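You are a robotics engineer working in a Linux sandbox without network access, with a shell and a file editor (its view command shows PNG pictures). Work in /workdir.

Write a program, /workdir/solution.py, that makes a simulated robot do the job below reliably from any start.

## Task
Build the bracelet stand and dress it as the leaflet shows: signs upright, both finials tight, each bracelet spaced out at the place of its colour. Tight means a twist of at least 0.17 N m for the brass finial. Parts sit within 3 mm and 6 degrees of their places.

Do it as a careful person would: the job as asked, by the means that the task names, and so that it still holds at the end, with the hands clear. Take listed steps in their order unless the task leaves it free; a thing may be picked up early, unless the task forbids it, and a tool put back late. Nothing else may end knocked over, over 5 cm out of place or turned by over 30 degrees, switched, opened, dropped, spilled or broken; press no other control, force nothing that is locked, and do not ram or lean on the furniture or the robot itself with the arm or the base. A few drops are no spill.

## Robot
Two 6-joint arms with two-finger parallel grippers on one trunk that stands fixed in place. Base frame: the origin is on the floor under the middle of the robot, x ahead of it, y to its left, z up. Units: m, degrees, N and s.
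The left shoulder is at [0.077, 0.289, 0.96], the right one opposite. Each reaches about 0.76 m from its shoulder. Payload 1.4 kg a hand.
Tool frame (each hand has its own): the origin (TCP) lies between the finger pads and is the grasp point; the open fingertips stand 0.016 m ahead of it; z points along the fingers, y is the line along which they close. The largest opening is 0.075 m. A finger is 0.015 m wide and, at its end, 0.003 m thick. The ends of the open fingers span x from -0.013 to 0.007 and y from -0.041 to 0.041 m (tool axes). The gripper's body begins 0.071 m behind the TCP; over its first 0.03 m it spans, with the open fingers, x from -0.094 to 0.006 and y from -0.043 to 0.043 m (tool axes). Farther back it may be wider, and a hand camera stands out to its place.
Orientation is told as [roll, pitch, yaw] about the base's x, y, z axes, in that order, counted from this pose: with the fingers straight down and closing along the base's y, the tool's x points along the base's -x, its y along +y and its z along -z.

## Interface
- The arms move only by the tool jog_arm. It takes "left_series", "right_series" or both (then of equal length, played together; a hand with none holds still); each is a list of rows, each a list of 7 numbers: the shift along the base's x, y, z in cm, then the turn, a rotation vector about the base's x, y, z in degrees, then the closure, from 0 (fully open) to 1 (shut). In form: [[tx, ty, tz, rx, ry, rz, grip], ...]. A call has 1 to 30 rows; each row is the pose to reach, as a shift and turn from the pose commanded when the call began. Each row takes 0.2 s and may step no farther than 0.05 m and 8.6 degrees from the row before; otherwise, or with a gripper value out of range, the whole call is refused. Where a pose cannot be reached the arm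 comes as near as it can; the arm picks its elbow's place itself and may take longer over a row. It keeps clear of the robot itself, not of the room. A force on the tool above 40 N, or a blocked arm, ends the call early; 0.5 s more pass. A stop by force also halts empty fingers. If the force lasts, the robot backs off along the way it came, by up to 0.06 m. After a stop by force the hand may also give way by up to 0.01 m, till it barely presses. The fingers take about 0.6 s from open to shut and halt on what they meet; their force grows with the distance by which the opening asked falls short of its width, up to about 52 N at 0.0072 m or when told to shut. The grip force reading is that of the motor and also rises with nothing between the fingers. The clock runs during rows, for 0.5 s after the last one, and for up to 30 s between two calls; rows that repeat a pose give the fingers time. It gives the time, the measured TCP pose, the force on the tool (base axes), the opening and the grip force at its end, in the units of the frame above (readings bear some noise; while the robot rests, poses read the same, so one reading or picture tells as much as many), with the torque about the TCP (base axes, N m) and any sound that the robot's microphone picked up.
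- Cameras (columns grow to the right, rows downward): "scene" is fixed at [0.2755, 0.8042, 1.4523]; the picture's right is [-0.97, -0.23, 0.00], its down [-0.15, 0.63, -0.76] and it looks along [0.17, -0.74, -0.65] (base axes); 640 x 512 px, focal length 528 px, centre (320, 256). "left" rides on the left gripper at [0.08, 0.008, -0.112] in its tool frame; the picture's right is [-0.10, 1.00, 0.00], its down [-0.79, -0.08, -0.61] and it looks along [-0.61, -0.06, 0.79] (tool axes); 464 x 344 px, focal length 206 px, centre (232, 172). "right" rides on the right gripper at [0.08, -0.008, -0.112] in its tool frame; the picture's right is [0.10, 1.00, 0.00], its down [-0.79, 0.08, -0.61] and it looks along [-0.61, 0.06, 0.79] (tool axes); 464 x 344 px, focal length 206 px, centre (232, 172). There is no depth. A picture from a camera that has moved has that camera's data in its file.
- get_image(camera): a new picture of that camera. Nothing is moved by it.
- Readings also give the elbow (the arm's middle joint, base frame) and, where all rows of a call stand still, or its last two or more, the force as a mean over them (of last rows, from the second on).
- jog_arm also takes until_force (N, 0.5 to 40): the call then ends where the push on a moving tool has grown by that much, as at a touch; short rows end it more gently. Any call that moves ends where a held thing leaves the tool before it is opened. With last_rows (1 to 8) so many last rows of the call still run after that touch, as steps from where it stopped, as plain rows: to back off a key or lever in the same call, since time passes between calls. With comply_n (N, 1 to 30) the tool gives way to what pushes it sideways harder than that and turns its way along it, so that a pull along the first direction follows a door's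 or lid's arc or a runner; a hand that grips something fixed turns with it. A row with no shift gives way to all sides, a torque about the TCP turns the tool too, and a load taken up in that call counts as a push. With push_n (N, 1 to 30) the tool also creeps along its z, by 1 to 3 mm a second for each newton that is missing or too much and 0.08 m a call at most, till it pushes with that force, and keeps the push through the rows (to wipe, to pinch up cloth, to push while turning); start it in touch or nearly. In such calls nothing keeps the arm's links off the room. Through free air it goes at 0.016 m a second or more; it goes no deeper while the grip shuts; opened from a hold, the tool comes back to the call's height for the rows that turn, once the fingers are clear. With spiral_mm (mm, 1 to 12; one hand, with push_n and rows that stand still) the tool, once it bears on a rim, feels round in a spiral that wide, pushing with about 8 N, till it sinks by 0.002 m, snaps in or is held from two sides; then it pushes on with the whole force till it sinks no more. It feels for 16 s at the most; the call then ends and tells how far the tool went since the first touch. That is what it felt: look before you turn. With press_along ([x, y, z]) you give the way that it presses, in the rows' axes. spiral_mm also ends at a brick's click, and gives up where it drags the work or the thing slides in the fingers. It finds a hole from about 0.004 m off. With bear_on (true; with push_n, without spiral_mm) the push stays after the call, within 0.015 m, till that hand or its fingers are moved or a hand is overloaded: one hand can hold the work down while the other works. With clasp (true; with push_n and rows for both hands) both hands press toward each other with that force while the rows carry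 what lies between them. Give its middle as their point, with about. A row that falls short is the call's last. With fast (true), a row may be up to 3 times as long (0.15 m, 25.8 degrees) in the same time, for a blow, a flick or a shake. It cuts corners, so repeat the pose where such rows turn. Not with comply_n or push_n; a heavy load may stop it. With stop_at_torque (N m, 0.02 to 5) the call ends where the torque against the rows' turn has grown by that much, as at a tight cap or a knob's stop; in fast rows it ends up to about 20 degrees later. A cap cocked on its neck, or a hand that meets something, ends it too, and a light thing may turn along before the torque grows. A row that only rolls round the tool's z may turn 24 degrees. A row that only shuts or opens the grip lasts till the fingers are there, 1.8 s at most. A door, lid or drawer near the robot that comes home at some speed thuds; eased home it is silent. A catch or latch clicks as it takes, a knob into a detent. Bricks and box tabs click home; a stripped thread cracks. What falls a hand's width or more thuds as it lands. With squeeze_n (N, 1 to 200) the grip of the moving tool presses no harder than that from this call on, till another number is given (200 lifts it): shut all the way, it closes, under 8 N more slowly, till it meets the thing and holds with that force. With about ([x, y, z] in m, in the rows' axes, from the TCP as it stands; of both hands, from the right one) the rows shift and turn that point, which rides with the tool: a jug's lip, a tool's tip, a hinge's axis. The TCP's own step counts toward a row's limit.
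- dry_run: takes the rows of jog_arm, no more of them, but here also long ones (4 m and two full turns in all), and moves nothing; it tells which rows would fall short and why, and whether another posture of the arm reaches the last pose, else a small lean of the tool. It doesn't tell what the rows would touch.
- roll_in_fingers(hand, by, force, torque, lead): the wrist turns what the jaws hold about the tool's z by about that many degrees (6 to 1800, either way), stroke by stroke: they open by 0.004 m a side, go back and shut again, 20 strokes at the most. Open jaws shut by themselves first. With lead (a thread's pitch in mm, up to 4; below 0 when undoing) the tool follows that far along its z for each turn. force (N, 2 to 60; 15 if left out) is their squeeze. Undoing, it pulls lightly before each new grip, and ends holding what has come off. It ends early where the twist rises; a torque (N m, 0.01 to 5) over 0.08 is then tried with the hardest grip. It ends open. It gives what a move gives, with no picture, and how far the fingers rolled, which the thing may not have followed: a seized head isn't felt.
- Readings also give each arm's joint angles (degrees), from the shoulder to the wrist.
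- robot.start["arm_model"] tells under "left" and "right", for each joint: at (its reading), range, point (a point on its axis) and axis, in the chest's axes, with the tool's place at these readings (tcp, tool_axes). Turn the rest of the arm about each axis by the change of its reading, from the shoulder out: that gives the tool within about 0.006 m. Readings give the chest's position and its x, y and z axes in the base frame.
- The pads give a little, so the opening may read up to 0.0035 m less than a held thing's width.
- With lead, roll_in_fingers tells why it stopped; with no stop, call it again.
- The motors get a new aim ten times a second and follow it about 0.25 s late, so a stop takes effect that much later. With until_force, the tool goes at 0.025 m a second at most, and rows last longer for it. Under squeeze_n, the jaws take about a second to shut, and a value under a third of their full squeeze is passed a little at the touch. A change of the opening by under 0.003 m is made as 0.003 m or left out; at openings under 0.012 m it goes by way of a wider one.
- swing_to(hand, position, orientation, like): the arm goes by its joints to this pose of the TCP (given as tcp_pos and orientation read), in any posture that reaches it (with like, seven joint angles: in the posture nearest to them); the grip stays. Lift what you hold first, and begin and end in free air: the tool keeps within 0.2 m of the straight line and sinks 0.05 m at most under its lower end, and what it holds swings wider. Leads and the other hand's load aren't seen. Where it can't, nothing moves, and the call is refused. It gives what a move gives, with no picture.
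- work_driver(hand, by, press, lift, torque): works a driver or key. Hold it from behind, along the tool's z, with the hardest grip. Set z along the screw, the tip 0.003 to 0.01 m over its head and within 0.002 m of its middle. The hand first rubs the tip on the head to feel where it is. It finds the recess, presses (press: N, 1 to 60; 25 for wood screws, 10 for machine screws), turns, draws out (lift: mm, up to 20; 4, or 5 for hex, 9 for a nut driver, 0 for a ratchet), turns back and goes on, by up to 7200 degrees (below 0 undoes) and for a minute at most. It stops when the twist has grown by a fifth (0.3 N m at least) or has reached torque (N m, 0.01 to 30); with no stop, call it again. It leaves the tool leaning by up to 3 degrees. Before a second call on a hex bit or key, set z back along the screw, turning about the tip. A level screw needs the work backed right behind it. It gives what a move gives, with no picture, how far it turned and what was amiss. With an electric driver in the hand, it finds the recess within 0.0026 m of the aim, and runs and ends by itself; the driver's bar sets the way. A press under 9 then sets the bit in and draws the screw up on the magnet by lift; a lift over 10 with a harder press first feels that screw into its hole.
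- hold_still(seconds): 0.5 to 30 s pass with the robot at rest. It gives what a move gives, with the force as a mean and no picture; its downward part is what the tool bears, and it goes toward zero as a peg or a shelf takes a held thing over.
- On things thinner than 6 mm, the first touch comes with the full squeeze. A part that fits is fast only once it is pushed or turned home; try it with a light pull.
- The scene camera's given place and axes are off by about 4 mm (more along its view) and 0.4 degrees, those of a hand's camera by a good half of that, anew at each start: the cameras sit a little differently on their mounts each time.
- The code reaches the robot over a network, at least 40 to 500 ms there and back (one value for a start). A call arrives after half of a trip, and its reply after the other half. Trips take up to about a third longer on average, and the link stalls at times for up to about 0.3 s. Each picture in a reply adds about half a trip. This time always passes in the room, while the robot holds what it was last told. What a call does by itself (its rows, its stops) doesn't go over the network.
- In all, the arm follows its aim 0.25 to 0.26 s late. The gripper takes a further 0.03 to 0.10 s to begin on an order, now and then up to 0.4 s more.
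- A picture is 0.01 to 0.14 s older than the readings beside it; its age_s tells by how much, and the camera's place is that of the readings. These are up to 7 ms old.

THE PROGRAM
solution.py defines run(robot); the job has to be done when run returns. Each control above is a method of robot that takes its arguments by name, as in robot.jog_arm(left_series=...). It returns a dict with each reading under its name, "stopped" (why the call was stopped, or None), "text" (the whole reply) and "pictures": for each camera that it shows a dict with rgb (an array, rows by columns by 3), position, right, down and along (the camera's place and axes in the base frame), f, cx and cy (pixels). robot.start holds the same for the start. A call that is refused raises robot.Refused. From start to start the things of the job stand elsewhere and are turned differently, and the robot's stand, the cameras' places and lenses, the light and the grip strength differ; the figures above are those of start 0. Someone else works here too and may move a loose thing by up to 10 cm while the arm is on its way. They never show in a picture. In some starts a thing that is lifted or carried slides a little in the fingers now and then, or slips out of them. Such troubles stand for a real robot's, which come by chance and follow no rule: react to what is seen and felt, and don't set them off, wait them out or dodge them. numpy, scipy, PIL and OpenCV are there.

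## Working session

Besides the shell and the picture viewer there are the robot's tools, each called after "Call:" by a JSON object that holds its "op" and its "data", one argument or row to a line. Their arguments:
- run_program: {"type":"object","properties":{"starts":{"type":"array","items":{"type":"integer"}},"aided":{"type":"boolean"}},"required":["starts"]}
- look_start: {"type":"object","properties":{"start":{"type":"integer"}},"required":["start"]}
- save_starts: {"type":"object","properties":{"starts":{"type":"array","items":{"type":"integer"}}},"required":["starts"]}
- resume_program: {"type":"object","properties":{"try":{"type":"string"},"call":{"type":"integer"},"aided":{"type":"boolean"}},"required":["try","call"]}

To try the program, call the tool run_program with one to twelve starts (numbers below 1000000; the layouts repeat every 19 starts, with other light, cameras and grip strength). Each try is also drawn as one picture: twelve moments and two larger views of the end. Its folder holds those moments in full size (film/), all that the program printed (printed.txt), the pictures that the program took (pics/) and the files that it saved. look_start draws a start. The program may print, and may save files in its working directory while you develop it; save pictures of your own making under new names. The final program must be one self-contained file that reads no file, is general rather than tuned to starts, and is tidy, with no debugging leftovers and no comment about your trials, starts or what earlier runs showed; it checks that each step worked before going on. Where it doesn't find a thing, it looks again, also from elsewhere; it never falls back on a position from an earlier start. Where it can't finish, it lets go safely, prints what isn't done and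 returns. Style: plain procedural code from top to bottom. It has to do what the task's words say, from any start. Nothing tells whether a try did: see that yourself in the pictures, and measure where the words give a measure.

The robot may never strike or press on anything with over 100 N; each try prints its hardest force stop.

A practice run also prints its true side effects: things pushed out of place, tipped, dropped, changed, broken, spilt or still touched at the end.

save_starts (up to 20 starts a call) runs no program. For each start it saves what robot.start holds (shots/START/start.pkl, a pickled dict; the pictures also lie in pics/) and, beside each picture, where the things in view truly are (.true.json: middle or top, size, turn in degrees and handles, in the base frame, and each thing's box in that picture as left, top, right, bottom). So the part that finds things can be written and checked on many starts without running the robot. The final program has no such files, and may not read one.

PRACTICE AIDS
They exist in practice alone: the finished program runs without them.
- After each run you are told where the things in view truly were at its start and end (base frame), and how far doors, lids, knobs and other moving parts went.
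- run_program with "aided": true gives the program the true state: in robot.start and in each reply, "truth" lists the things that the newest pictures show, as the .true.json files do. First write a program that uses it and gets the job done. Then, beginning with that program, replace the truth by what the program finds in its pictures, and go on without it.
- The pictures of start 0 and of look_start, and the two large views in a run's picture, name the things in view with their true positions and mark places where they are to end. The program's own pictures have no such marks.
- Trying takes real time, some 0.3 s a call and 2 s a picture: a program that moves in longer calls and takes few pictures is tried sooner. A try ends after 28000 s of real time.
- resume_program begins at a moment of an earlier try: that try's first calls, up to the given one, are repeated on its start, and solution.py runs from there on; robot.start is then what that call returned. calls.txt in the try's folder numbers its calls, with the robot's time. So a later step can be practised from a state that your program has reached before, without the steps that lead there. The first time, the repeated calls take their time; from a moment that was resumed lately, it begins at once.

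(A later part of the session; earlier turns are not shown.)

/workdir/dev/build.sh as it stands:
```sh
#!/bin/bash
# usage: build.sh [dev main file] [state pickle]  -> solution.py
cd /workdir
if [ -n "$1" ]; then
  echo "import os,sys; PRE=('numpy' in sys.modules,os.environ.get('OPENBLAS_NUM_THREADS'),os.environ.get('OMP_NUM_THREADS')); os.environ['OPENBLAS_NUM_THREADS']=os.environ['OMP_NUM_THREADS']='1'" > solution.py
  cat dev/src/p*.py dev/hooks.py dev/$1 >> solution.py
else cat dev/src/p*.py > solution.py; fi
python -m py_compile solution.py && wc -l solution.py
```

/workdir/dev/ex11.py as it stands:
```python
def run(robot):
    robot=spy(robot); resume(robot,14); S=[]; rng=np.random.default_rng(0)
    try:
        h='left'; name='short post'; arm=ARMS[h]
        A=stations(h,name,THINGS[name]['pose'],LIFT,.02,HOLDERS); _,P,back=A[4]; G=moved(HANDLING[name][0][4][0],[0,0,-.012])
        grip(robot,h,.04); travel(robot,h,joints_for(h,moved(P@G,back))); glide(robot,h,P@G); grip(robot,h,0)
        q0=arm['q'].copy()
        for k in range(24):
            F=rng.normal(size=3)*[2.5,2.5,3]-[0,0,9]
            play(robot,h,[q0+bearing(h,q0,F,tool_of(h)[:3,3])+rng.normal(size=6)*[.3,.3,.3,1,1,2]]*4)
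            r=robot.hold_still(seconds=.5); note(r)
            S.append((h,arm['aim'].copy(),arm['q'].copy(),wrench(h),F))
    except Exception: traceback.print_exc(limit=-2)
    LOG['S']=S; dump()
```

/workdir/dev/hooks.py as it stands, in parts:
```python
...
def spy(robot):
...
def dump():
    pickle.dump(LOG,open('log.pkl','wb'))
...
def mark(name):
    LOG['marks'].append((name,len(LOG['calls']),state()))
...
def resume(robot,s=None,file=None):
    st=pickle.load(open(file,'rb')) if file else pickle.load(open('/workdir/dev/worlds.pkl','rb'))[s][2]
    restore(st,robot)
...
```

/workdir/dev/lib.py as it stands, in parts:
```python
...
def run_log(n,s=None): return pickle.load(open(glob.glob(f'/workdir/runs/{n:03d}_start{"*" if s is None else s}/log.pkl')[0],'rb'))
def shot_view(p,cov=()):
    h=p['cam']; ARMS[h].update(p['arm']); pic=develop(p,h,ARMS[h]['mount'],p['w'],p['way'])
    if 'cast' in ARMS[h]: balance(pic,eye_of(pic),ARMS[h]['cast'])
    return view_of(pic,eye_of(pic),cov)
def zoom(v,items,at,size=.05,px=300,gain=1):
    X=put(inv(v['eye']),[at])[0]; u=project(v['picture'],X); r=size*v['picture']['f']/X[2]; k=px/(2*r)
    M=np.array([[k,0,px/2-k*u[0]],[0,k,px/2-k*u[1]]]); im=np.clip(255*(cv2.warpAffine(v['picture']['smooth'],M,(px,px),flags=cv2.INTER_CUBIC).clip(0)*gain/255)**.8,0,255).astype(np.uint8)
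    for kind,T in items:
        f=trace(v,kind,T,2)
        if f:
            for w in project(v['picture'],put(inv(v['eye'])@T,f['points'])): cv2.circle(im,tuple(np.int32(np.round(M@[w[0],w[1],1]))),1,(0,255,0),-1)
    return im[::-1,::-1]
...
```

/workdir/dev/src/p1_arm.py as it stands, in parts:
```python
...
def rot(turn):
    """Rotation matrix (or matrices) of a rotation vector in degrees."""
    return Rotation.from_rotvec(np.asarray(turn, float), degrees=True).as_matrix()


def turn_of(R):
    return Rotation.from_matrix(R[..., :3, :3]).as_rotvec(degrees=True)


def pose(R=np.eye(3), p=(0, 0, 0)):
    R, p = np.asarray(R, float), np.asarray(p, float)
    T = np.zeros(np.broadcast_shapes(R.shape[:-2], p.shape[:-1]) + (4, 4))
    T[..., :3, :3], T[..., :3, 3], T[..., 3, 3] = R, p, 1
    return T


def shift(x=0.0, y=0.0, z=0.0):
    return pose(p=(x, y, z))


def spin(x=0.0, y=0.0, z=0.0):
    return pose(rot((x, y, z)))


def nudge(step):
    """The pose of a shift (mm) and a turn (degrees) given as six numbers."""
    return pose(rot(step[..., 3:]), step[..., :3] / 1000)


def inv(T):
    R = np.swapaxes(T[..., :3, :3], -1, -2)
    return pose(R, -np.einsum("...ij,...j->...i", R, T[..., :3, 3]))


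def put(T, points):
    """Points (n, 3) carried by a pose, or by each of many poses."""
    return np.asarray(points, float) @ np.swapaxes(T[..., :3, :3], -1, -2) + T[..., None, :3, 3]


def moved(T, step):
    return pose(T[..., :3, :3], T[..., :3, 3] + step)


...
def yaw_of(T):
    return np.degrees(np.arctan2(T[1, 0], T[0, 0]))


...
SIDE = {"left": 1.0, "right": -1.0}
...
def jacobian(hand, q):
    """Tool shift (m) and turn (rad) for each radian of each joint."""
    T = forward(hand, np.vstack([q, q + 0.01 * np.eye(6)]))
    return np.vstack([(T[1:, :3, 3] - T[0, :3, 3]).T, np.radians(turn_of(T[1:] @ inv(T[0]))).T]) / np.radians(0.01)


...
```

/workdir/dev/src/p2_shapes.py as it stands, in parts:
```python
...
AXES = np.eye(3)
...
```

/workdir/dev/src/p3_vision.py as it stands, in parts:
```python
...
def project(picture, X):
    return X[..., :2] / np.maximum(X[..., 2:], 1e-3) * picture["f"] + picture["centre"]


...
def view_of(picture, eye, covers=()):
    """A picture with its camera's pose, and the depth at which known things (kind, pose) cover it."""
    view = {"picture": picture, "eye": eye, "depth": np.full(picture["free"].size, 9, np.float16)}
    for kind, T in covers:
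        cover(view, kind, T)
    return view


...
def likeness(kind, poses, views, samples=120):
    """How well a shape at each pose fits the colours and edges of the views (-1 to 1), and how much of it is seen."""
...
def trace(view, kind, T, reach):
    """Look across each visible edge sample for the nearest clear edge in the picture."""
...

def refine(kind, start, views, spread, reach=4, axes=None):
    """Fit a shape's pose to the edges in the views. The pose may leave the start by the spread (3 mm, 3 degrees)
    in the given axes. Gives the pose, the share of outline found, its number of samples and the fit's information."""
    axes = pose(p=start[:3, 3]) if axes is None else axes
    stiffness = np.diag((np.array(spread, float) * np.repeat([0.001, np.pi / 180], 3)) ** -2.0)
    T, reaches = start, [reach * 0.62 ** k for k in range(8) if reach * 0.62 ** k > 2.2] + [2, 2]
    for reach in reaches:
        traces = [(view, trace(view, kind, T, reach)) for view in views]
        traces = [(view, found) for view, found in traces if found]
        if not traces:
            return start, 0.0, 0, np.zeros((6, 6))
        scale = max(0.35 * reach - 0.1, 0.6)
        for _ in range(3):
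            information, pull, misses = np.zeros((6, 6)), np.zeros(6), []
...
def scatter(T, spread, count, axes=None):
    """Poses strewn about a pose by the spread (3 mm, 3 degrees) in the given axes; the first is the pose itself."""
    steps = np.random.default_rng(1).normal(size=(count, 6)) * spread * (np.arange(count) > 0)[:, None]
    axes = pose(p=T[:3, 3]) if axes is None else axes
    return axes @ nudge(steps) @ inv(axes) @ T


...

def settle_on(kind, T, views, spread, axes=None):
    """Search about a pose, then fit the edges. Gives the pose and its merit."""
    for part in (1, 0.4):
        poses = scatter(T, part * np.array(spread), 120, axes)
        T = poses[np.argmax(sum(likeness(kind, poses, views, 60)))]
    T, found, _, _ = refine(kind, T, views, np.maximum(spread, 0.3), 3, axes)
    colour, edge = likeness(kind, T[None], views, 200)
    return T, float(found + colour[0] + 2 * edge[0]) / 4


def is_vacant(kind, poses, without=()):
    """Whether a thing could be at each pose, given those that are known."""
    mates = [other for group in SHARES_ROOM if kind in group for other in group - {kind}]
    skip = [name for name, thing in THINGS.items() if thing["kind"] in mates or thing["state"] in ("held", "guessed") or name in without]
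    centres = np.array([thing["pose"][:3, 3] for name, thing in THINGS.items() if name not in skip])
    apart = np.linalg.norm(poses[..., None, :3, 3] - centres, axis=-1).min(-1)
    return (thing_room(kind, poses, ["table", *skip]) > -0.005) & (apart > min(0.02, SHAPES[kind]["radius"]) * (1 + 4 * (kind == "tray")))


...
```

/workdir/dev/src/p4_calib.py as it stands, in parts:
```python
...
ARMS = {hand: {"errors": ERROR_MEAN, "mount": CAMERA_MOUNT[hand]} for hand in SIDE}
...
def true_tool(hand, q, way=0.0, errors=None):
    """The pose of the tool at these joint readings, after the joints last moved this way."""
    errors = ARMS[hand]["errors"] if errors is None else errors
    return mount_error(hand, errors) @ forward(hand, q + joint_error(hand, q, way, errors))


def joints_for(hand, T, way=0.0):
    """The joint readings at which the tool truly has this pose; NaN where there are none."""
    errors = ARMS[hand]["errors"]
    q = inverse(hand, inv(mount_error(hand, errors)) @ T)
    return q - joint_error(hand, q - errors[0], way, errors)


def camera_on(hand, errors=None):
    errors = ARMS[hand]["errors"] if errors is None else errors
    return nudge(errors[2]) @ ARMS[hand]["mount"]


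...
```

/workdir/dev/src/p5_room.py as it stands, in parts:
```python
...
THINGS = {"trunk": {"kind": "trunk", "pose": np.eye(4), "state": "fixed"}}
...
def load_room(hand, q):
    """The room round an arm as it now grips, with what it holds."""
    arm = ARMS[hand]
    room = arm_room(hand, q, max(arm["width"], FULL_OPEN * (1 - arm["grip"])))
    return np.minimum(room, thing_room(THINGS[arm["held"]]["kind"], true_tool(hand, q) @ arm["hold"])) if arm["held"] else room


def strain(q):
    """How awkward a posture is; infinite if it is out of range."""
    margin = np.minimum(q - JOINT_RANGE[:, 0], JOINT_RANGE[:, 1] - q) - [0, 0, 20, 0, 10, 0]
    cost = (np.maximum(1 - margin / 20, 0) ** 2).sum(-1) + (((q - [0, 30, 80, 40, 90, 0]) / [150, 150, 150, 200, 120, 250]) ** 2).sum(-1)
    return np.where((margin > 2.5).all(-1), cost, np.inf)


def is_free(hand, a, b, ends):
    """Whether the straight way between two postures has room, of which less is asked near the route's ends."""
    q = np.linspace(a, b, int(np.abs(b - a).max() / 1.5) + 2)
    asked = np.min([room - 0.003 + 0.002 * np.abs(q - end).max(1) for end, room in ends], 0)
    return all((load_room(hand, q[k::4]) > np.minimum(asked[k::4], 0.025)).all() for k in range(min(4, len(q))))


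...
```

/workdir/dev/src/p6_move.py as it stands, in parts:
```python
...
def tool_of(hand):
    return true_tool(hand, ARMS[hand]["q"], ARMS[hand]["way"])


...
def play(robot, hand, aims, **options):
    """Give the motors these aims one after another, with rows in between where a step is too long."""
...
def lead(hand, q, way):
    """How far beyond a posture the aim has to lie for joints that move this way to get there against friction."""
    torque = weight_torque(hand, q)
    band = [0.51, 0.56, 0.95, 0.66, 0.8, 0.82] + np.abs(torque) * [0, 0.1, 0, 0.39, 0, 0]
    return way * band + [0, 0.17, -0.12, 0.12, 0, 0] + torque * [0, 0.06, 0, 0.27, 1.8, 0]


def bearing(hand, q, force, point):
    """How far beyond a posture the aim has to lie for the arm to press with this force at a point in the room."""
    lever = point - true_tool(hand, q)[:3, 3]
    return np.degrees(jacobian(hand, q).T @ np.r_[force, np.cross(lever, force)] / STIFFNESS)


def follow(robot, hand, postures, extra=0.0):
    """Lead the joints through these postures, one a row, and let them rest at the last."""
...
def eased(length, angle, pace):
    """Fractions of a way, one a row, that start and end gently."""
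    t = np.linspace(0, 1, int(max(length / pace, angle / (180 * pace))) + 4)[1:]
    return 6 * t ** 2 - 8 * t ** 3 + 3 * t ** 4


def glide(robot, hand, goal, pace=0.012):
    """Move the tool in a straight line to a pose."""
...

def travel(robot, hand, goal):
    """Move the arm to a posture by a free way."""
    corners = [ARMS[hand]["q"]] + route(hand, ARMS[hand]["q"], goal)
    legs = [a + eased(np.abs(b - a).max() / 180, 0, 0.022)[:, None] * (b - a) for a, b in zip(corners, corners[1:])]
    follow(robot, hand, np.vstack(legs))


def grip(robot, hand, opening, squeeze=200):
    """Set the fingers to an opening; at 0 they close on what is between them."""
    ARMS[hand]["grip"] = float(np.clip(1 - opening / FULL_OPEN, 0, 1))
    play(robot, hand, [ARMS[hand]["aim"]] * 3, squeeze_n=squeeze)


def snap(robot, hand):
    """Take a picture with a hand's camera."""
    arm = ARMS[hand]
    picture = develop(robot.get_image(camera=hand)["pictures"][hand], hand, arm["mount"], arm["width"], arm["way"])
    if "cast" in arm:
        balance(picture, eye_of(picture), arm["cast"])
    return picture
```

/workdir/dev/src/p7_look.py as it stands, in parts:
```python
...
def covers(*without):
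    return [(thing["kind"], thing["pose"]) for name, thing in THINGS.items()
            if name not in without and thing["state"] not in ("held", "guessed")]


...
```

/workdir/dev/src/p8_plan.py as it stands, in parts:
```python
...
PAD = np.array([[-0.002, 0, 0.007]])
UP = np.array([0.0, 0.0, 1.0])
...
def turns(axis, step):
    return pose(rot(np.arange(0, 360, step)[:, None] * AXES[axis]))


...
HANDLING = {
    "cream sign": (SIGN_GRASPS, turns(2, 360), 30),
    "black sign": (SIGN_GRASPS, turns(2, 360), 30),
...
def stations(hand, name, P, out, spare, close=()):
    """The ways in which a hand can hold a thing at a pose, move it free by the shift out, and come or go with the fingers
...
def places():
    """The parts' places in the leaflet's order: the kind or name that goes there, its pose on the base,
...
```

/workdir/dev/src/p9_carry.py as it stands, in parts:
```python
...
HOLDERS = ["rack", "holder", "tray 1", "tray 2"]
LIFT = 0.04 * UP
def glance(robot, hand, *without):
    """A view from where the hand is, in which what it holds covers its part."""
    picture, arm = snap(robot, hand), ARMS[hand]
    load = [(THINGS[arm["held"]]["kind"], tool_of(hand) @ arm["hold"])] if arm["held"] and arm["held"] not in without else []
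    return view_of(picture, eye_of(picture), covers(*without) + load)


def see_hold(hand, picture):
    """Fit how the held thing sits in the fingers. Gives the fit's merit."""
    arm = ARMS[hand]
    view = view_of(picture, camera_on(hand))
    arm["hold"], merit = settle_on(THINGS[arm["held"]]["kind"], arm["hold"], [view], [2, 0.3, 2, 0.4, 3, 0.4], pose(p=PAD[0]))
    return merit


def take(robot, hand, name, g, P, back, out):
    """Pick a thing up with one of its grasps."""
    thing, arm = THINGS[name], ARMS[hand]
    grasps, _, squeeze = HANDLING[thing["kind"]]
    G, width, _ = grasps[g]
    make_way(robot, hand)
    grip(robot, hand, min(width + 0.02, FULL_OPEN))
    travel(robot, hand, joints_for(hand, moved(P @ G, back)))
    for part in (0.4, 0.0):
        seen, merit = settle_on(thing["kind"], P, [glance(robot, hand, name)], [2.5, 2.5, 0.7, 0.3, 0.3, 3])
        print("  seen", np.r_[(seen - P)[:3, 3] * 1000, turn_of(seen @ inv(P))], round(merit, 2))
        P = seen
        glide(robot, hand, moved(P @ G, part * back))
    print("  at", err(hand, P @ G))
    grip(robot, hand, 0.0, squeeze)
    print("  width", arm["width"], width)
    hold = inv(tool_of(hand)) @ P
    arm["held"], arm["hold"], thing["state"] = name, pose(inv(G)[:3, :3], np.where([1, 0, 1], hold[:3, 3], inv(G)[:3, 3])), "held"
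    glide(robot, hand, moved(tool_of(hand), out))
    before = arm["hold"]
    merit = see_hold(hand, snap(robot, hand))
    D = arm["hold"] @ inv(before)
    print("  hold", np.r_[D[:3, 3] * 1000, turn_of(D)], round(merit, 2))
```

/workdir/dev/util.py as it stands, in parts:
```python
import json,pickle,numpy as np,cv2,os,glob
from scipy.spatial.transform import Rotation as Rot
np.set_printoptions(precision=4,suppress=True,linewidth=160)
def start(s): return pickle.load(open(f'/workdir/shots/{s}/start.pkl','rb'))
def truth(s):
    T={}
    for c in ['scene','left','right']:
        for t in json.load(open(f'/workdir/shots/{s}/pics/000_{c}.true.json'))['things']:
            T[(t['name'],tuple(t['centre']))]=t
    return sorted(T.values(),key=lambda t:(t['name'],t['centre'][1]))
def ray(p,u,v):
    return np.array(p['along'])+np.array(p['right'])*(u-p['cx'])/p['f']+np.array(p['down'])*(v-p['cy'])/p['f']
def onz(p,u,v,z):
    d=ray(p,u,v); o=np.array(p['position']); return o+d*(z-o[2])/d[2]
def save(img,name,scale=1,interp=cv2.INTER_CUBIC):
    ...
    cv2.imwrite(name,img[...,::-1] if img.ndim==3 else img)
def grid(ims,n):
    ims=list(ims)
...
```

```bash
cd /workdir/dev; export OMP_NUM_THREADS=1 OPENBLAS_NUM_THREADS=1; python - <<'E'
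p='src/p5_room.py'; s=open(p).read()
a=s.index('def is_free'); 
s=s[:a]+'''def is_free(hand, a, b, ends, wanted):
    """Whether the straight way between two postures has the wanted room, of which less is asked near the route's ends."""
    q = np.linspace(a, b, int(np.abs(b - a).max() / 1.5) + 2)
    asked = np.min([room - 0.003 + 0.002 * np.maximum(np.abs(q - end).max(1) - 3, 0) for end, room in ends], 0)
    return all((load_room(hand, q[k::4]) > np.minimum(asked[k::4], wanted)).all() for k in range(min(4, len(q))))


def route(hand, start, goal, wanted):
    """Postures by which the arm gets from one posture to another with the wanted room; None if there are none."""
    ends = [(q, load_room(hand, q)) for q in (start, goal)]
    if is_free(hand, start, goal, ends, wanted):
        return [goal]
    random = np.random.default_rng(3)
    parts = np.clip(random.uniform(-0.4, 1.4, (600, 1)), 0, 1)
    tools = true_tool(hand, start + parts * (goal - start))
    steps = (random.normal(size=(600, 6)) * [50, 50, 60, 12, 12, 15] + [-20, 0, 80, 0, 0, 0]) * random.uniform(0.1, 1.6, (600, 1))
    exits = [moved(T, length * way) for T in true_tool(hand, np.array([start, goal])) for way in (AXES[2], -T[:3, 2]) for length in (0.03, 0.07, 0.12)]
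    nodes = joints_for(hand, np.vstack([exits, pose(rot(steps[:, 3:]) @ tools[:, :3, :3], tools[:, :3, 3] + steps[:, :3] / 1000)]))
    nodes = nodes[np.isfinite(strain(nodes))]
    nodes = np.vstack([start, goal, nodes[load_room(hand, nodes) > wanted + 0.003][:150]])
    lengths = np.linalg.norm((nodes[:, None] - nodes) * [1, 1, 1, 0.6, 0.6, 0.3], axis=-1) + 8
    tried = set()
    for _ in range(400):
        before = dijkstra(lengths, indices=1, directed=False, return_predecessors=True)[1]
        if before[0] < 0:
            break
        way = [0]
        while way[-1] != 1:
            way.append(before[way[-1]])
        for i, j in zip(way, way[1:]):
            if (i, j) not in tried and not is_free(hand, nodes[i], nodes[j], ends, wanted):
                lengths[i, j] = lengths[j, i] = np.inf
                break
            tried.add((i, j))
        else:
            return list(nodes[way[1:]])
    return None
'''
open(p,'w').write(s)
p='src/p6_move.py'; s=open(p).read()
a=s.index('def travel'); b=s.index('def grip(')
s=s[:a]+'''def travel(robot, hand, goal):
    """Move the arm to a posture by a free way; the narrower the way, the slower."""
    start = ARMS[hand]["q"]
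    for wanted in (0.025, 0.012, 0.005):
        if corners := route(hand, start, goal, wanted):
            legs = [a + eased(np.abs(b - a).max() / 180, 0, 0.007 + 0.6 * wanted)[:, None] * (b - a) for a, b in zip([start] + corners, corners)]
            return follow(robot, hand, np.vstack(legs))
    raise RuntimeError(f"no free way for the {hand} arm")


'''+s[b:]
open(p,'w').write(s)
E
./build.sh ex11.py
```

```text
1489 solution.py
```

Call:
{"op": "resume_program", "data": {
  "try": "018_start14",
  "call": 142
}}

```text
start 14: the program ran to its end; ended at 459 s after 53 calls; force stops 0; side effects: bar post low is still touched; picture: runs/023_start14/film.png
truly, at the start (base frame, m): weighted stand base middle [0.462, -0.028, 0.754], turned -93.0 degrees; short oak post middle [0.505, 0.2, 0.809], turned -90.0 degrees; square brass collar middle [0.527, 0.123, 0.744], turned 81.0 degrees; velvet bar middle [0.414, 0.377, 0.763], turned -92.0 degrees; tall oak post middle [0.505, 0.26, 0.852], turned -90.0 degrees; square brass collar middle [0.617, 0.362, 0.744], turned 33.0 degrees; velvet bar middle [0.382, -0.334, 0.763], turned -91.0 degrees; sign plate middle [0.51, -0.245, 0.773], turned -90.0 degrees; sign plate middle [0.55, -0.245, 0.773], turned -90.0 degrees; sign plate middle [0.47, -0.245, 0.773], turned -90.0 degrees; wide laced bracelet middle [0.285, -0.324, 0.778], turned -90.0 degrees; wide laced bracelet middle [0.259, 0.051, 0.75], turned 97.0 degrees; wide laced bracelet middle [0.298, 0.337, 0.778], turned -88.0 degrees; wide laced bracelet middle [0.251, -0.077, 0.75], turned 101.0 degrees; wide laced bracelet middle [0.417, 0.146, 0.75], turned 131.0 degrees; wide laced bracelet middle [0.297, 0.385, 0.778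], turned -88.0 degrees
truly, at the end (base frame, m): weighted stand base middle [0.462, -0.028, 0.754], turned -93.0 degrees; short oak post middle [0.506, 0.199, 0.81], turned -91.0 degrees; square brass collar middle [0.527, 0.123, 0.744], turned 81.0 degrees; velvet bar middle [0.414, 0.377, 0.763], turned -92.0 degrees; tall oak post middle [0.505, 0.26, 0.852], turned -90.0 degrees; square brass collar middle [0.617, 0.362, 0.744], turned 33.0 degrees; velvet bar middle [0.382, -0.334, 0.763], turned -91.0 degrees; sign plate middle [0.51, -0.245, 0.773], turned -90.0 degrees; sign plate middle [0.55, -0.245, 0.773], turned -90.0 degrees; sign plate middle [0.47, -0.245, 0.773], turned -90.0 degrees; wide laced bracelet middle [0.259, 0.051, 0.75], turned 97.0 degrees; wide laced bracelet middle [0.298, 0.337, 0.778], turned -88.0 degrees; wide laced bracelet middle [0.251, -0.077, 0.75], turned 101.0 degrees; wide laced bracelet middle [0.417, 0.146, 0.75], turned 131.0 degrees; wide laced bracelet middle [0.297, 0.385, 0.778], turned -88.0 degrees; wide laced bracelet middle [0.285, -0.372, 0.778], turned -90.0 degrees
```

```bash
cd /workdir/dev; export OMP_NUM_THREADS=1 OPENBLAS_NUM_THREADS=1; python - <<'E'
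from lib import *
S=run_log(23)['S']
D=np.array([np.radians(a-q) for h,a,q,w,F in S]); T=np.array([-jacobian(h,q).T@w for h,a,q,w,F in S])
for j in range(6):
    c=np.polyfit(D[:,j],T[:,j],1); print(j,c,np.std(T[:,j]-np.polyval(c,D[:,j])),np.degrees(D[:,j].std()))
for s in S[:8]: print(s[4].round(1),-s[3][:3],(s[2]-S[0][2]).round(2))
E
```

```text
0 [77.1188  0.0548] 0.21312901018280347 0.5494241342187584
1 [81.6539  0.0069] 0.6735880454999044 0.8906876346083832
2 [87.3449 -0.0325] 0.6717447041724911 0.825198949637625
3 [11.3753  0.1359] 0.5613273333896907 2.7085810727162256
4 [ 9.6557 -0.0276] 0.13403684847227818 1.973256067476646
5 [ 6.1444 -0.0018] 0.05866598593820089 0.8615559732017017
[ 0.3 -0.3 -7.1] [-2.8  0.6 -5. ] [0. 0. 0. 0. 0. 0.]
[-3.2 -1.6 -8.9] [-3.9  0.7 -6.9] [-0.12  0.03  0.12  0.31 -0.69  0.11]
[ 1.   2.6 -9.4] [-1.3  0.4 -7.4] [-0.37  0.02  0.12  0.04 -0.13 -0.63]
[-2.3 -1.1 -8.3] [-3.8 -0.2 -6.5] [-0.01  0.02  0.13  0.36 -0.43  0.7 ]
[-1.6 -0.3 -6.6] [-9.   1.3 -5.9] [ 0.08 -0.03  0.08  0.42 -0.19  0.78]
[-0.8  3.6 -3.1] [ 0.6  0.8 -4.8] [-0.32 -0.11  0.12  0.17  0.36  0.66]
[-3.2  1.  -7.7] [-3.2  0.2 -5.8] [-0.09 -0.    0.16  0.55 -0.01  2.65]
[-1.2  0.8 -9.8] [ -0.3  -0.5 -10.2] [-0.07  0.09  0.23 -0.07  0.24  2.35]
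```

```bash
cd /workdir/dev; export OMP_NUM_THREADS=1 OPENBLAS_NUM_THREADS=1; rm -f /tmp/o.png; python - <<'E'
from lib import *
L=run_log(21); ims=[]
for i in (0,1):
    p=L['shots'][i]; THINGS.update(p['things']); v=shot_view(p,covers('black sign')); P=THINGS['black sign']['pose']; print(P[:3,3],turn_of(P),yaw_of(THINGS['rack']['pose']),yaw_of(THINGS['red sign']['pose']))
    T,m=settle_on('black sign',P,[v],[2.5,2.5,.7,.3,.3,3]); print(T[:3,3],turn_of(T),m)
    T2=refine('black sign',P,[v],[2.5,2.5,.7,.3,.3,3],4); print(T2[0][:3,3],turn_of(T2[0]),T2[1:3])
    ims+=[zoom(v,[('black sign',X)],P[:3,3]+[0,0,.01],.04,440) for X in (P,T,T2[0])]
save(grid(ims,3),'/tmp/o.png')
E
```

```text
[ 0.5428 -0.2448  0.7722] [-0.0221 -0.0016  0.3169] 0.9406544043591363 0.9406544043591363
[ 0.5414 -0.2445  0.7711] [ 0.0329 -0.1379  5.5699] 0.5619354964465297
[ 0.5428 -0.2445  0.7721] [-0.0119 -0.0082  0.2563] (np.float64(0.875), 29)
[ 0.5428 -0.2448  0.7722] [-0.0221 -0.0016  0.3169] 0.9406544043591363 0.9406544043591363
[ 0.5429 -0.2447  0.7712] [0.0681 0.105  3.8264] 0.6747796622859765
[ 0.5431 -0.2446  0.7721] [-0.0201 -0.0026  0.053 ] (np.float64(0.84375), 29)
```

View /tmp/o.png

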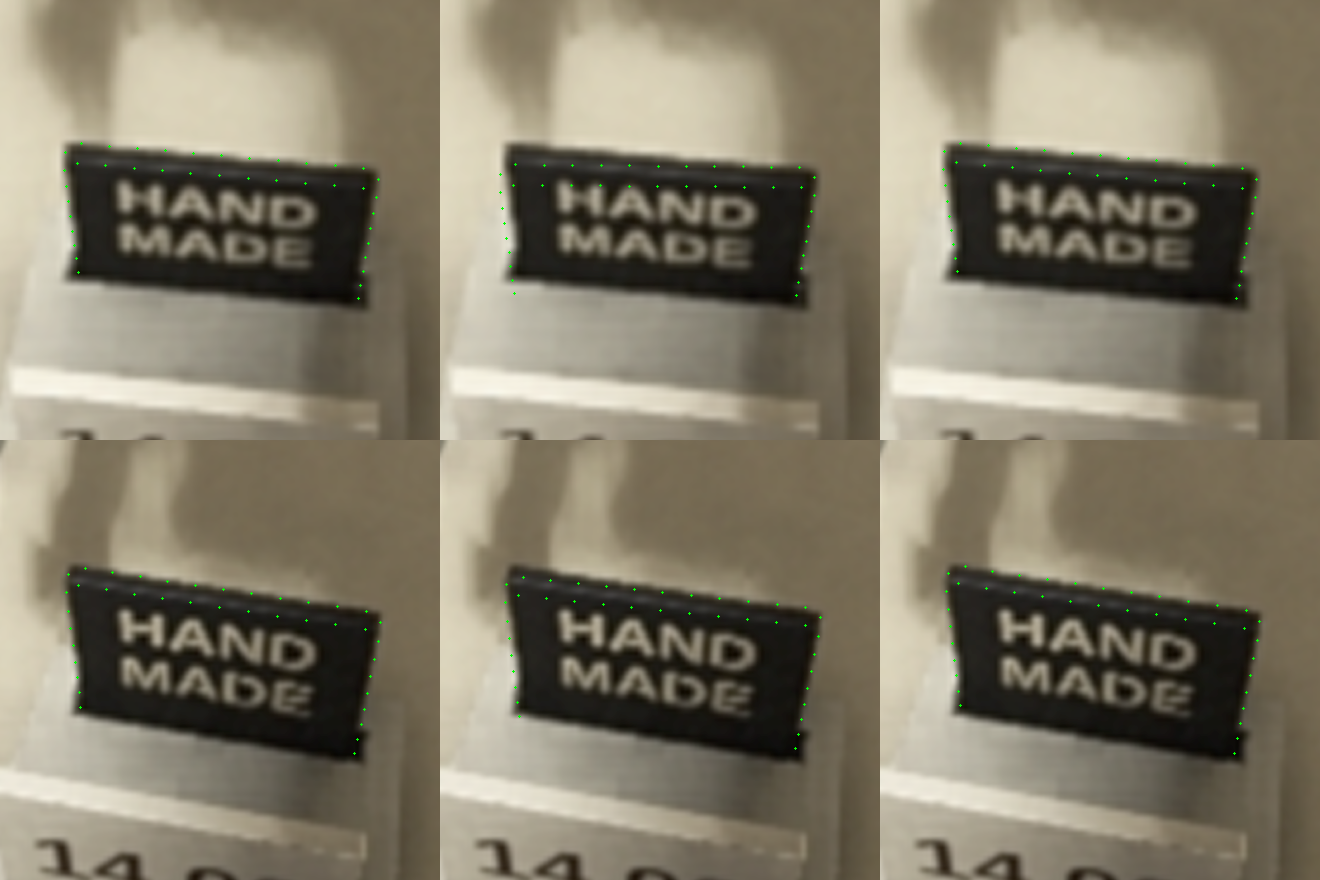

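```bash
cd /workdir/dev; export OMP_NUM_THREADS=1 OPENBLAS_NUM_THREADS=1; python - <<'E'
p='src/p3_vision.py'; s=open(p).read()
s=s.replace('def refine(kind, start, views, spread, reach=4, axes=None):','def refine(kind, start, views, spread, reach=4, axes=None, guess=None):')
s=s.replace('''    T, reaches = start, [''','''    T, reaches = start if guess is None else guess, [''')
a=s.index('def settle_on'); b=s.index('def is_vacant')
s=s[:a]+'''def merit_of(kind, T, views, found):
    colour, edge = likeness(kind, T[None], views, 200)
    return float(found + colour[0] + 2 * edge[0]) / 4


def settle_on(kind, T, views, spread):
    """Search about a pose, then fit the edges. Gives the pose and its merit."""
    for part in (1, 0.4):
        poses = scatter(T, part * np.array(spread), 120)
        T = poses[np.argmax(sum(likeness(kind, poses, views, 60)))]
    T, found, _, _ = refine(kind, T, views, np.maximum(spread, 0.3), 3)
    return T, merit_of(kind, T, views, found)


def track(kind, start, views, spread, axes=None):
    """The same for a thing seen from near by: the best of the fits from its last pose and from the likeliest ones about that."""
    poses, fits = scatter(start, spread, 400, axes), []
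    for guess, reach in zip([start, start, *poses[np.argsort(-sum(likeness(kind, poses, views, 60)))[:3]]], (3, 8, 5, 5, 5)):
        T, found, _, _ = refine(kind, start, views, spread, reach, axes, guess)
        fits.append((T, merit_of(kind, T, views, found)))
    return max(fits, key=lambda fit: fit[1])


'''+s[b:]
open(p,'w').write(s)
p='src/p9_carry.py'; s=open(p).read()
s=s.replace('settle_on(THINGS[arm["held"]]["kind"], arm["hold"], [view], [2, 0.3, 2, 0.4, 3, 0.4], pose(p=PAD[0]))','track(THINGS[arm["held"]]["kind"], arm["hold"], [view], [2, 0.3, 2, 0.4, 3, 1], pose(p=PAD[0]))')
s=s.replace('seen, merit = settle_on(','seen, merit = track(')
s+='''

# ---------------------------------------------------------------- fitting parts together

def press(robot, hand, poses, forces, point, shake=0.0):
    """Lead the held thing through poses while a point of it presses with these forces."""
    tools = poses @ inv(ARMS[hand]["hold"])
    postures = joints_for(hand, tools)
    if not np.isfinite(postures).all():
        raise RuntimeError(f"out of the {hand} arm's reach")
    extra = np.array([bearing(hand, q, force, put(P, [point])[0]) for q, force, P in zip(postures, forces, poses)])
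    if shake:
        band = lead(hand, postures, 1) - lead(hand, postures, 0)
        signs = (-1.0) ** np.arange(len(poses))[:, None]
        aims = postures + extra + lead(hand, postures, 0)
        return play(robot, hand, np.vstack([aims + shake * band * signs, aims[-1]]))
    follow(robot, hand, postures, extra)


def stages(*keys):
    """Values, one a row, that go evenly from each key (rows, values...) to the next."""
    keys = np.array(keys, float)
    return np.stack([np.interp(np.arange(1, keys[:, 0].sum() + 1), np.cumsum(keys[:, 0]), column) for column in keys[:, 1:].T], -1)
'''
open(p,'w').write(s)
p='src/p8_plan.py'; s=open(p).read()
s=s.replace('turns(2, 360), 30)','turns(2, 360), 200)')
open(p,'w').write(s)
E
cat > ex12.py <<'E'
def tr(r,*keys):
    for t in r.get('truth') or []:
        if any(k in t['name'] for k in keys): print('   T',t['name'],t['centre'],t['yaw'],t['tilt'])
def entry(P,corner,tilt,depth,sgn,aside,z,part):
    d=np.sign(corner)*[1,1,0]
    T=P@shift(*(np.array([0,0,depth+z])-sgn*aside*d)/1000)
    return T@pose(p=corner)@spin(-d[1]*tilt[1]*part,d[0]*tilt[0]*part,0)@pose(p=-corner)
def trial(robot,h,P,corner,tilt,depth,sgn,fl,fz,shake,e=2.5):
    arm=ARMS[h]; d=P[:3,:3]@(np.sign(corner)*[1,1,0])*sgn
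    glide(robot,h,entry(P,corner,tilt,depth,sgn,e,5,1)@inv(arm['hold']))
    S=stages((0,e,5,1,0,0),(4,e,-1.5,1,0,0),(2,e,-2,1,0,fz),(4,-1,-3,1,fl,fz),(2,-1,-4,1,fl,fz),(8,-1,-5,0,fl,fz),(2,-1,-6,0,fl,fz))
    press(robot,h,np.array([entry(P,corner,tilt,depth,sgn,*s[:3]) for s in S]),[s[3]*d-s[4]*UP for s in S],corner,shake)
    D=inv(P)@tool_of(h)@arm['hold']; return np.r_[(put(D,[corner])[0]-corner)*1000-[0,0,depth],turn_of(D)]
def run(robot):
    robot=spy(robot); resume(robot,14); rng=np.random.default_rng(0)
    try:
      for part,Q,out in places()[:1]:
        name=part; B=THINGS['base']['pose']; out=B[:3,:3]@out; print(name)
        fixed=[n for n,t in THINGS.items() if t['state']=='placed']+['base']
        A={h:stations(h,name,THINGS[name]['pose'],LIFT,.02,HOLDERS) for h in SIDE}
        Z={h:stations(h,name,B@Q,out,.007 if 'sign' in part else .016,fixed) for h in SIDE}
        _,h,g=min((A[h][g][0]+Z[h][g][0],h,g) for h in SIDE for g in A[h] if g in Z[h]); arm=ARMS[h]
        take(robot,h,name,g,*A[h][g][1:],LIFT)
        Q=inv(B)@Z[h][g][1]
        travel(robot,h,joints_for(h,moved(B@Q,out)@inv(arm['hold'])))
        mark('hover')
        for k in range(12):
            v=glance(robot,h,'base'); before=arm['hold']; m=see_hold(h,v['picture']); D=arm['hold']@inv(before)
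            B2,share,n,_=refine('base',B,[v],[3,3,2,.5,.5,1],5)
            shake=[0,1][k%2]; fl,fz=[(1,1.5),(2,3)][k//2%2]
            E=nudge(rng.normal(size=6)*[1,1,.5,.5,.5,.5]*(k>3))
            r=trial(robot,h,B2@Q@E,np.array([2,27,-27])/1000,(14,8),12,1,fl,fz,shake)
            print(shake,fl,'hold',np.r_[D[:3,3]*1000,turn_of(D)].round(1),round(m,2),'E',(E[:3,3]*1000).round(1),'->',r.round(1))
            glide(robot,h,moved(tool_of(h),.016*UP)); glide(robot,h,moved(B@Q,out)@inv(arm['hold']))
    except Exception: traceback.print_exc(limit=-2)
    dump()
E
./build.sh ex12.py
```

```text
1547 solution.py
```

Call:
{"op": "resume_program", "data": {
  "try": "018_start14",
  "call": 142
}}

```text
start 14: the program ran to its end; ended at 574 s after 76 calls; force stops 0; side effects: bar sign black is still touched; picture: runs/024_start14/film.png
truly, at the start (base frame, m): weighted stand base middle [0.462, -0.028, 0.754], turned -93.0 degrees; short oak post middle [0.505, 0.2, 0.809], turned -90.0 degrees; square brass collar middle [0.527, 0.123, 0.744], turned 81.0 degrees; velvet bar middle [0.414, 0.377, 0.763], turned -92.0 degrees; tall oak post middle [0.505, 0.26, 0.852], turned -90.0 degrees; square brass collar middle [0.617, 0.362, 0.744], turned 33.0 degrees; velvet bar middle [0.382, -0.334, 0.763], turned -91.0 degrees; sign plate middle [0.51, -0.245, 0.773], turned -90.0 degrees; sign plate middle [0.55, -0.245, 0.773], turned -90.0 degrees; sign plate middle [0.47, -0.245, 0.773], turned -90.0 degrees; wide laced bracelet middle [0.285, -0.324, 0.778], turned -90.0 degrees; wide laced bracelet middle [0.259, 0.051, 0.75], turned 97.0 degrees; wide laced bracelet middle [0.298, 0.337, 0.778], turned -88.0 degrees; wide laced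 bracelet middle [0.251, -0.077, 0.75], turned 101.0 degrees; wide laced bracelet middle [0.417, 0.146, 0.75], turned 131.0 degrees; wide laced bracelet middle [0.297, 0.385, 0.778], turned -88.0 degrees
truly, at the end (base frame, m): weighted stand base middle [0.462, -0.028, 0.754], turned -93.0 degrees; short oak post middle [0.505, 0.2, 0.809], turned -90.0 degrees; square brass collar middle [0.527, 0.123, 0.744], turned 81.0 degrees; velvet bar middle [0.414, 0.377, 0.763], turned -92.0 degrees; tall oak post middle [0.505, 0.26, 0.852], turned -90.0 degrees; square brass collar middle [0.617, 0.362, 0.744], turned 33.0 degrees; velvet bar middle [0.382, -0.334, 0.763], turned -91.0 degrees; sign plate middle [0.51, -0.245, 0.773], turned -90.0 degrees; sign plate middle [0.374, -0.023, 0.813], turned -94.0 degrees; sign plate middle [0.47, -0.245, 0.773], turned -90.0 degrees; wide laced bracelet middle [0.298, 0.337, 0.778], turned -88.0 degrees; wide laced bracelet middle [0.417, 0.146, 0.75], turned 131.0 degrees; wide laced bracelet middle [0.297, 0.385, 0.778], turned -88.0 degrees; brass finial middle [0.508, -0.381, 0.751], turned 136.0 degrees; bangle tray middle [0.285, -0.3, 0.748], turned -90.0 degrees; stand leaflet middle [0.725, 0.043, 0.873], turned -91.0 degrees
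black sign
  seen [ 0.05  0.27 -0.09  0.01 -0.01 -0.04] 0.71
  seen [ 0.02  0.57 -0.12 -0.01 -0.01 -0.07] 0.71
  at [ 0.3  -1.6   3.26  0.06 -0.26 -0.14]
  width 0.0528 0.054
  hold [-0.66 -0.02  0.48  0.02  1.97 -0.03] 0.77
0 1 hold [ 1.7  0.   2.4 -0.  -0.1 -0.1] 0.75 E [ 0. -0.  0.] -> [ 6.9  5.6 -3.2  0.7 -0.8 -0.5]
1 1 hold [-0.4  0.   0.6 -0.   0.9 -0.1] 0.72 E [ 0.  0. -0.] -> [13.  10.5 -2.1  1.8 -1.4 -0.2]
0 2 hold [-0.4  0.   0.4 -0.   0.8 -0. ] 0.67 E [-0. -0. -0.] -> [ -0.6   1.3 -15.1   0.2   0.6  -0.2]
1 2 hold [-0.4 -0.   0.6  0.  -0.5  0. ] 0.67 E [ 0.  0. -0.] -> [22.8 20.4 -1.2  3.6 -3.4 -0.5]
0 1 hold [-0.4 -0.   0.3 -0.   1.  -0. ] 0.71 E [ 0.9  0.1 -0.4] -> [ 7.   6.1 -4.3  0.7 -0.8 -0.4]
1 1 hold [-0.3 -0.   0.5  0.1 -0.3 -0.1] 0.66 E [-1.  -0.2 -0.1] -> [12.8  9.9 -3.8  1.7 -1.2 -0.2]
0 2 hold [-0.5 -0.   0.3  0.   1.4  0. ] 0.7 E [-0.7 -0.1  0.4] -> [14.8 13.7 -4.2  2.  -2.2 -0.6]
1 2 hold [-0.1 -0.   0.4  0.  -0.5 -0. ] 0.7 E [1.3 0.8 0.1] -> [22.  18.4 -2.9  3.1 -3.  -0.6]
0 1 hold [-0.3 -0.   0.1  0.   0.4 -0. ] 0.73 E [1.8 1.3 0.2] -> [ 3.9  3.8 -6.   0.4 -0.2 -0.4]
1 1 hold [-0.1  0.   0.1 -0.  -0.1 -0. ] 0.71 E [-1.3  0.4  0.2] -> [11.9  8.9 -4.9  1.6 -1.1 -0.3]
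0 2 hold [-0.2 -0.   0.1  0.   0.8  0. ] 0.72 E [-0.4 -1.2  0.9] -> [14.6 12.8 -5.2  1.8 -2.1 -0.6]
1 2 hold [-0.7  0.  -0.6 -0.   0.5 -0.1] 0.69 E [1.6 1.3 0.3] -> [20.3 18.4 -3.2  3.1 -2.8 -0.6]
```

```bash
cd /workdir/dev; export OMP_NUM_THREADS=1 OPENBLAS_NUM_THREADS=1; rm -f /tmp/o.png; python - <<'E'
from lib import *
L=run_log(24); ims=[]
H0=L['shots'][2]['hold']
for i in (2,3,6,14):
    p=L['shots'][i]; v=shot_view(p); v=view_of(v['picture'],camera_on('right'))
    T,m=track('black sign',H0,[v],[2,.3,2,.4,3,1],pose(p=PAD[0])); D=T@inv(H0); print(i,(T-H0)[:3,3]*1000,turn_of(D),m,(p['hold']-H0)[:3,3]*1000,turn_of(p['hold']@inv(H0)))
    if i!=6: ims.append([zoom(v,[('black sign',X)],H0[:3,3],.04,440,1.5) for X in (H0,T)])
save(grid([a for a,b in ims]+[b for a,b in ims],3),'/tmp/o.png')
E
```

```text
2 [ 0.3995 -0.0318  0.3724] [ 0.0234  1.9664 -0.0298] 0.7663032309264769 [0. 0. 0.] [0. 0. 0.]
3 [ 1.3302 -0.0298  2.5828] [ 0.0358 -0.3457 -0.097 ] 0.7511042811938469 [ 0.3995 -0.0318  0.3724] [ 0.0234  1.9664 -0.0298]
6 [-0.0521 -0.0195 -0.1609] [ 0.0183  0.0058 -0.105 ] 0.7331501393660248 [2.1536 0.1144 3.6256] [-0.0681  3.4692 -0.2226]
14 [-0.0459  0.0085 -0.1114] [-0.0114  0.075  -0.1205] 0.7391073177196288 [ 1.2742 -0.0601  6.0796] [ 0.0527  5.68   -0.3068]
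```

View /tmp/o.png

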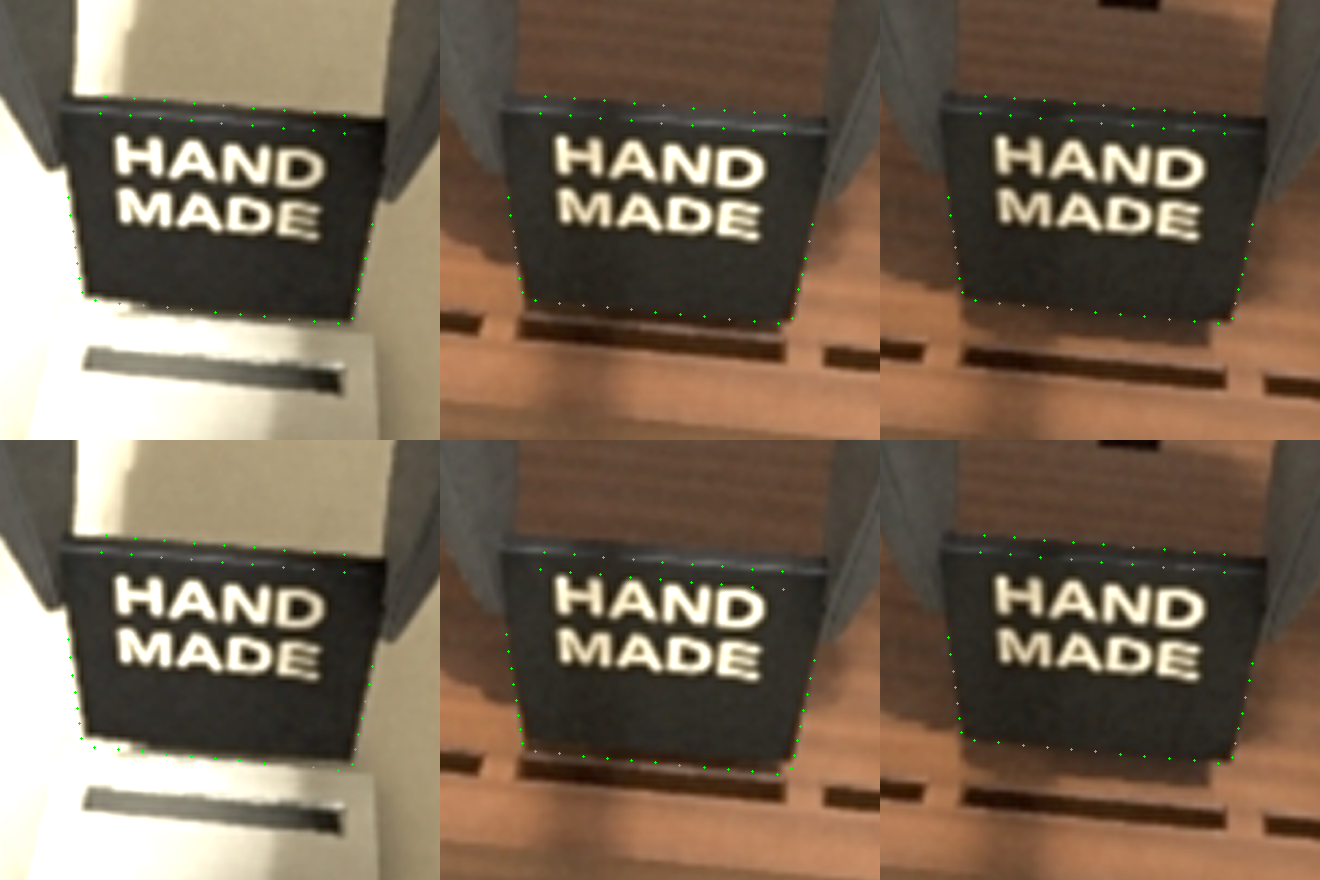

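```bash
cd /workdir/dev; export OMP_NUM_THREADS=1 OPENBLAS_NUM_THREADS=1; python - <<'E'
p='src/p3_vision.py'; s=open(p).read()
a=s.index('def merit_of'); b=s.index('def is_vacant')
s=s[:a]+'''def settle_on(kind, T, views, spread):
    """Search about a pose, then fit the edges. Gives the pose and its merit."""
    for part in (1, 0.4):
        poses = scatter(T, part * np.array(spread), 120)
        T = poses[np.argmax(sum(likeness(kind, poses, views, 60)))]
    T, found, _, _ = refine(kind, T, views, np.maximum(spread, 0.3), 3)
    colour, edge = likeness(kind, T[None], views, 200)
    return T, float(found + colour[0] + 2 * edge[0]) / 4


def closeness(kind, T, views):
    """How closely clear edges and the right colours lie where a thing at this pose would show them (up to 1)."""
    marks = [np.zeros(3)]
    for view in views:
        if found := trace(view, kind, T, 2):
            miss = ((found["pixels"] - project(view["picture"], put(inv(view["eye"]) @ T, found["points"]))) * found["normal"]).sum(1)
            marks.append((np.sqrt(found["weight"]) * np.exp(-(miss / 0.7) ** 2))[found["outline"]])
    return float(0.75 * np.concatenate(marks).mean() + 0.25 * likeness(kind, T[None], views, 200)[0][0])


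def track(kind, start, views, spread, axes=None):
    """Fit a thing that is seen from near by: where it should be, unless a pose about there fits clearly better."""
    poses = scatter(start, spread, 400, axes)
    guesses = [start, start, *poses[np.argsort(-sum(likeness(kind, poses, views, 60)))[:3]]]
    fits = [refine(kind, start, views, spread, reach, axes, guess)[0] for guess, reach in zip(guesses, (3, 8, 5, 5, 5))]
    merits = np.array([closeness(kind, T, views) for T in fits])
    best = np.argmax(merits + [0.08, 0, 0, 0, 0])
    return fits[best], merits[best]


'''+s[b:]
open(p,'w').write(s)
p='src/p9_carry.py'; s=open(p).read()
s=s.replace('''    arm["hold"], merit = track(THINGS[arm["held"]]["kind"], arm["hold"], [view], [2, 0.3, 2, 0.4, 3, 1], pose(p=PAD[0]))
    return merit''','''    kind = THINGS[arm["held"]]["kind"]
    seen, merit = track(kind, arm["hold"], [view], [2, 0.3, 2, 0.4, 3, 1], pose(p=PAD[0]))
    print("  hold", ((seen - arm["hold"])[:3, 3] * 1000).round(1), turn_of(seen @ inv(arm["hold"])).round(1), round(merit, 2), round(closeness(kind, arm["hold"], [view]), 2))
    return merit''')
s=s.replace('''    before = arm["hold"]
    merit = see_hold(hand, snap(robot, hand))
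    D = arm["hold"] @ inv(before)
    print("  hold", np.r_[D[:3, 3] * 1000, turn_of(D)], round(merit, 2))
''','''    see_hold(hand, snap(robot, hand))
''')
open(p,'w').write(s)
p='ex12.py'; s=open(p).read()
s=s.replace("""'hold',np.r_[D[:3,3]*1000,turn_of(D)].round(1),round(m,2),""","")
s=s.replace("""    press(robot,h,np.array([entry(P,corner,tilt,depth,sgn,*s[:3]) for s in S]),[s[3]*d-s[4]*UP for s in S],corner,shake)
    D=inv(P)@tool_of(h)@arm['hold']; return np.r_[(put(D,[corner])[0]-corner)*1000-[0,0,depth],turn_of(D)]""","""    o=[]
    for part in (S[:0],S[:6],S[6:12],S[12:]):
        if len(part): press(robot,h,np.array([entry(P,corner,tilt,depth,sgn,*s[:3]) for s in part]),[s[3]*d-s[4]*UP for s in part],corner,shake)
        D=inv(P)@tool_of(h)@arm['hold']; o.append((put(D,[corner])[0]-corner)*1000-[0,0,depth])
    return np.r_[np.ravel(o),turn_of(D)]""")
s=s.replace("[(1,1.5),(2,3)]","[(1,2.5),(1.5,5)]")
open(p,'w').write(s)
E
./build.sh ex12.py
```

```text
1556 solution.py
```

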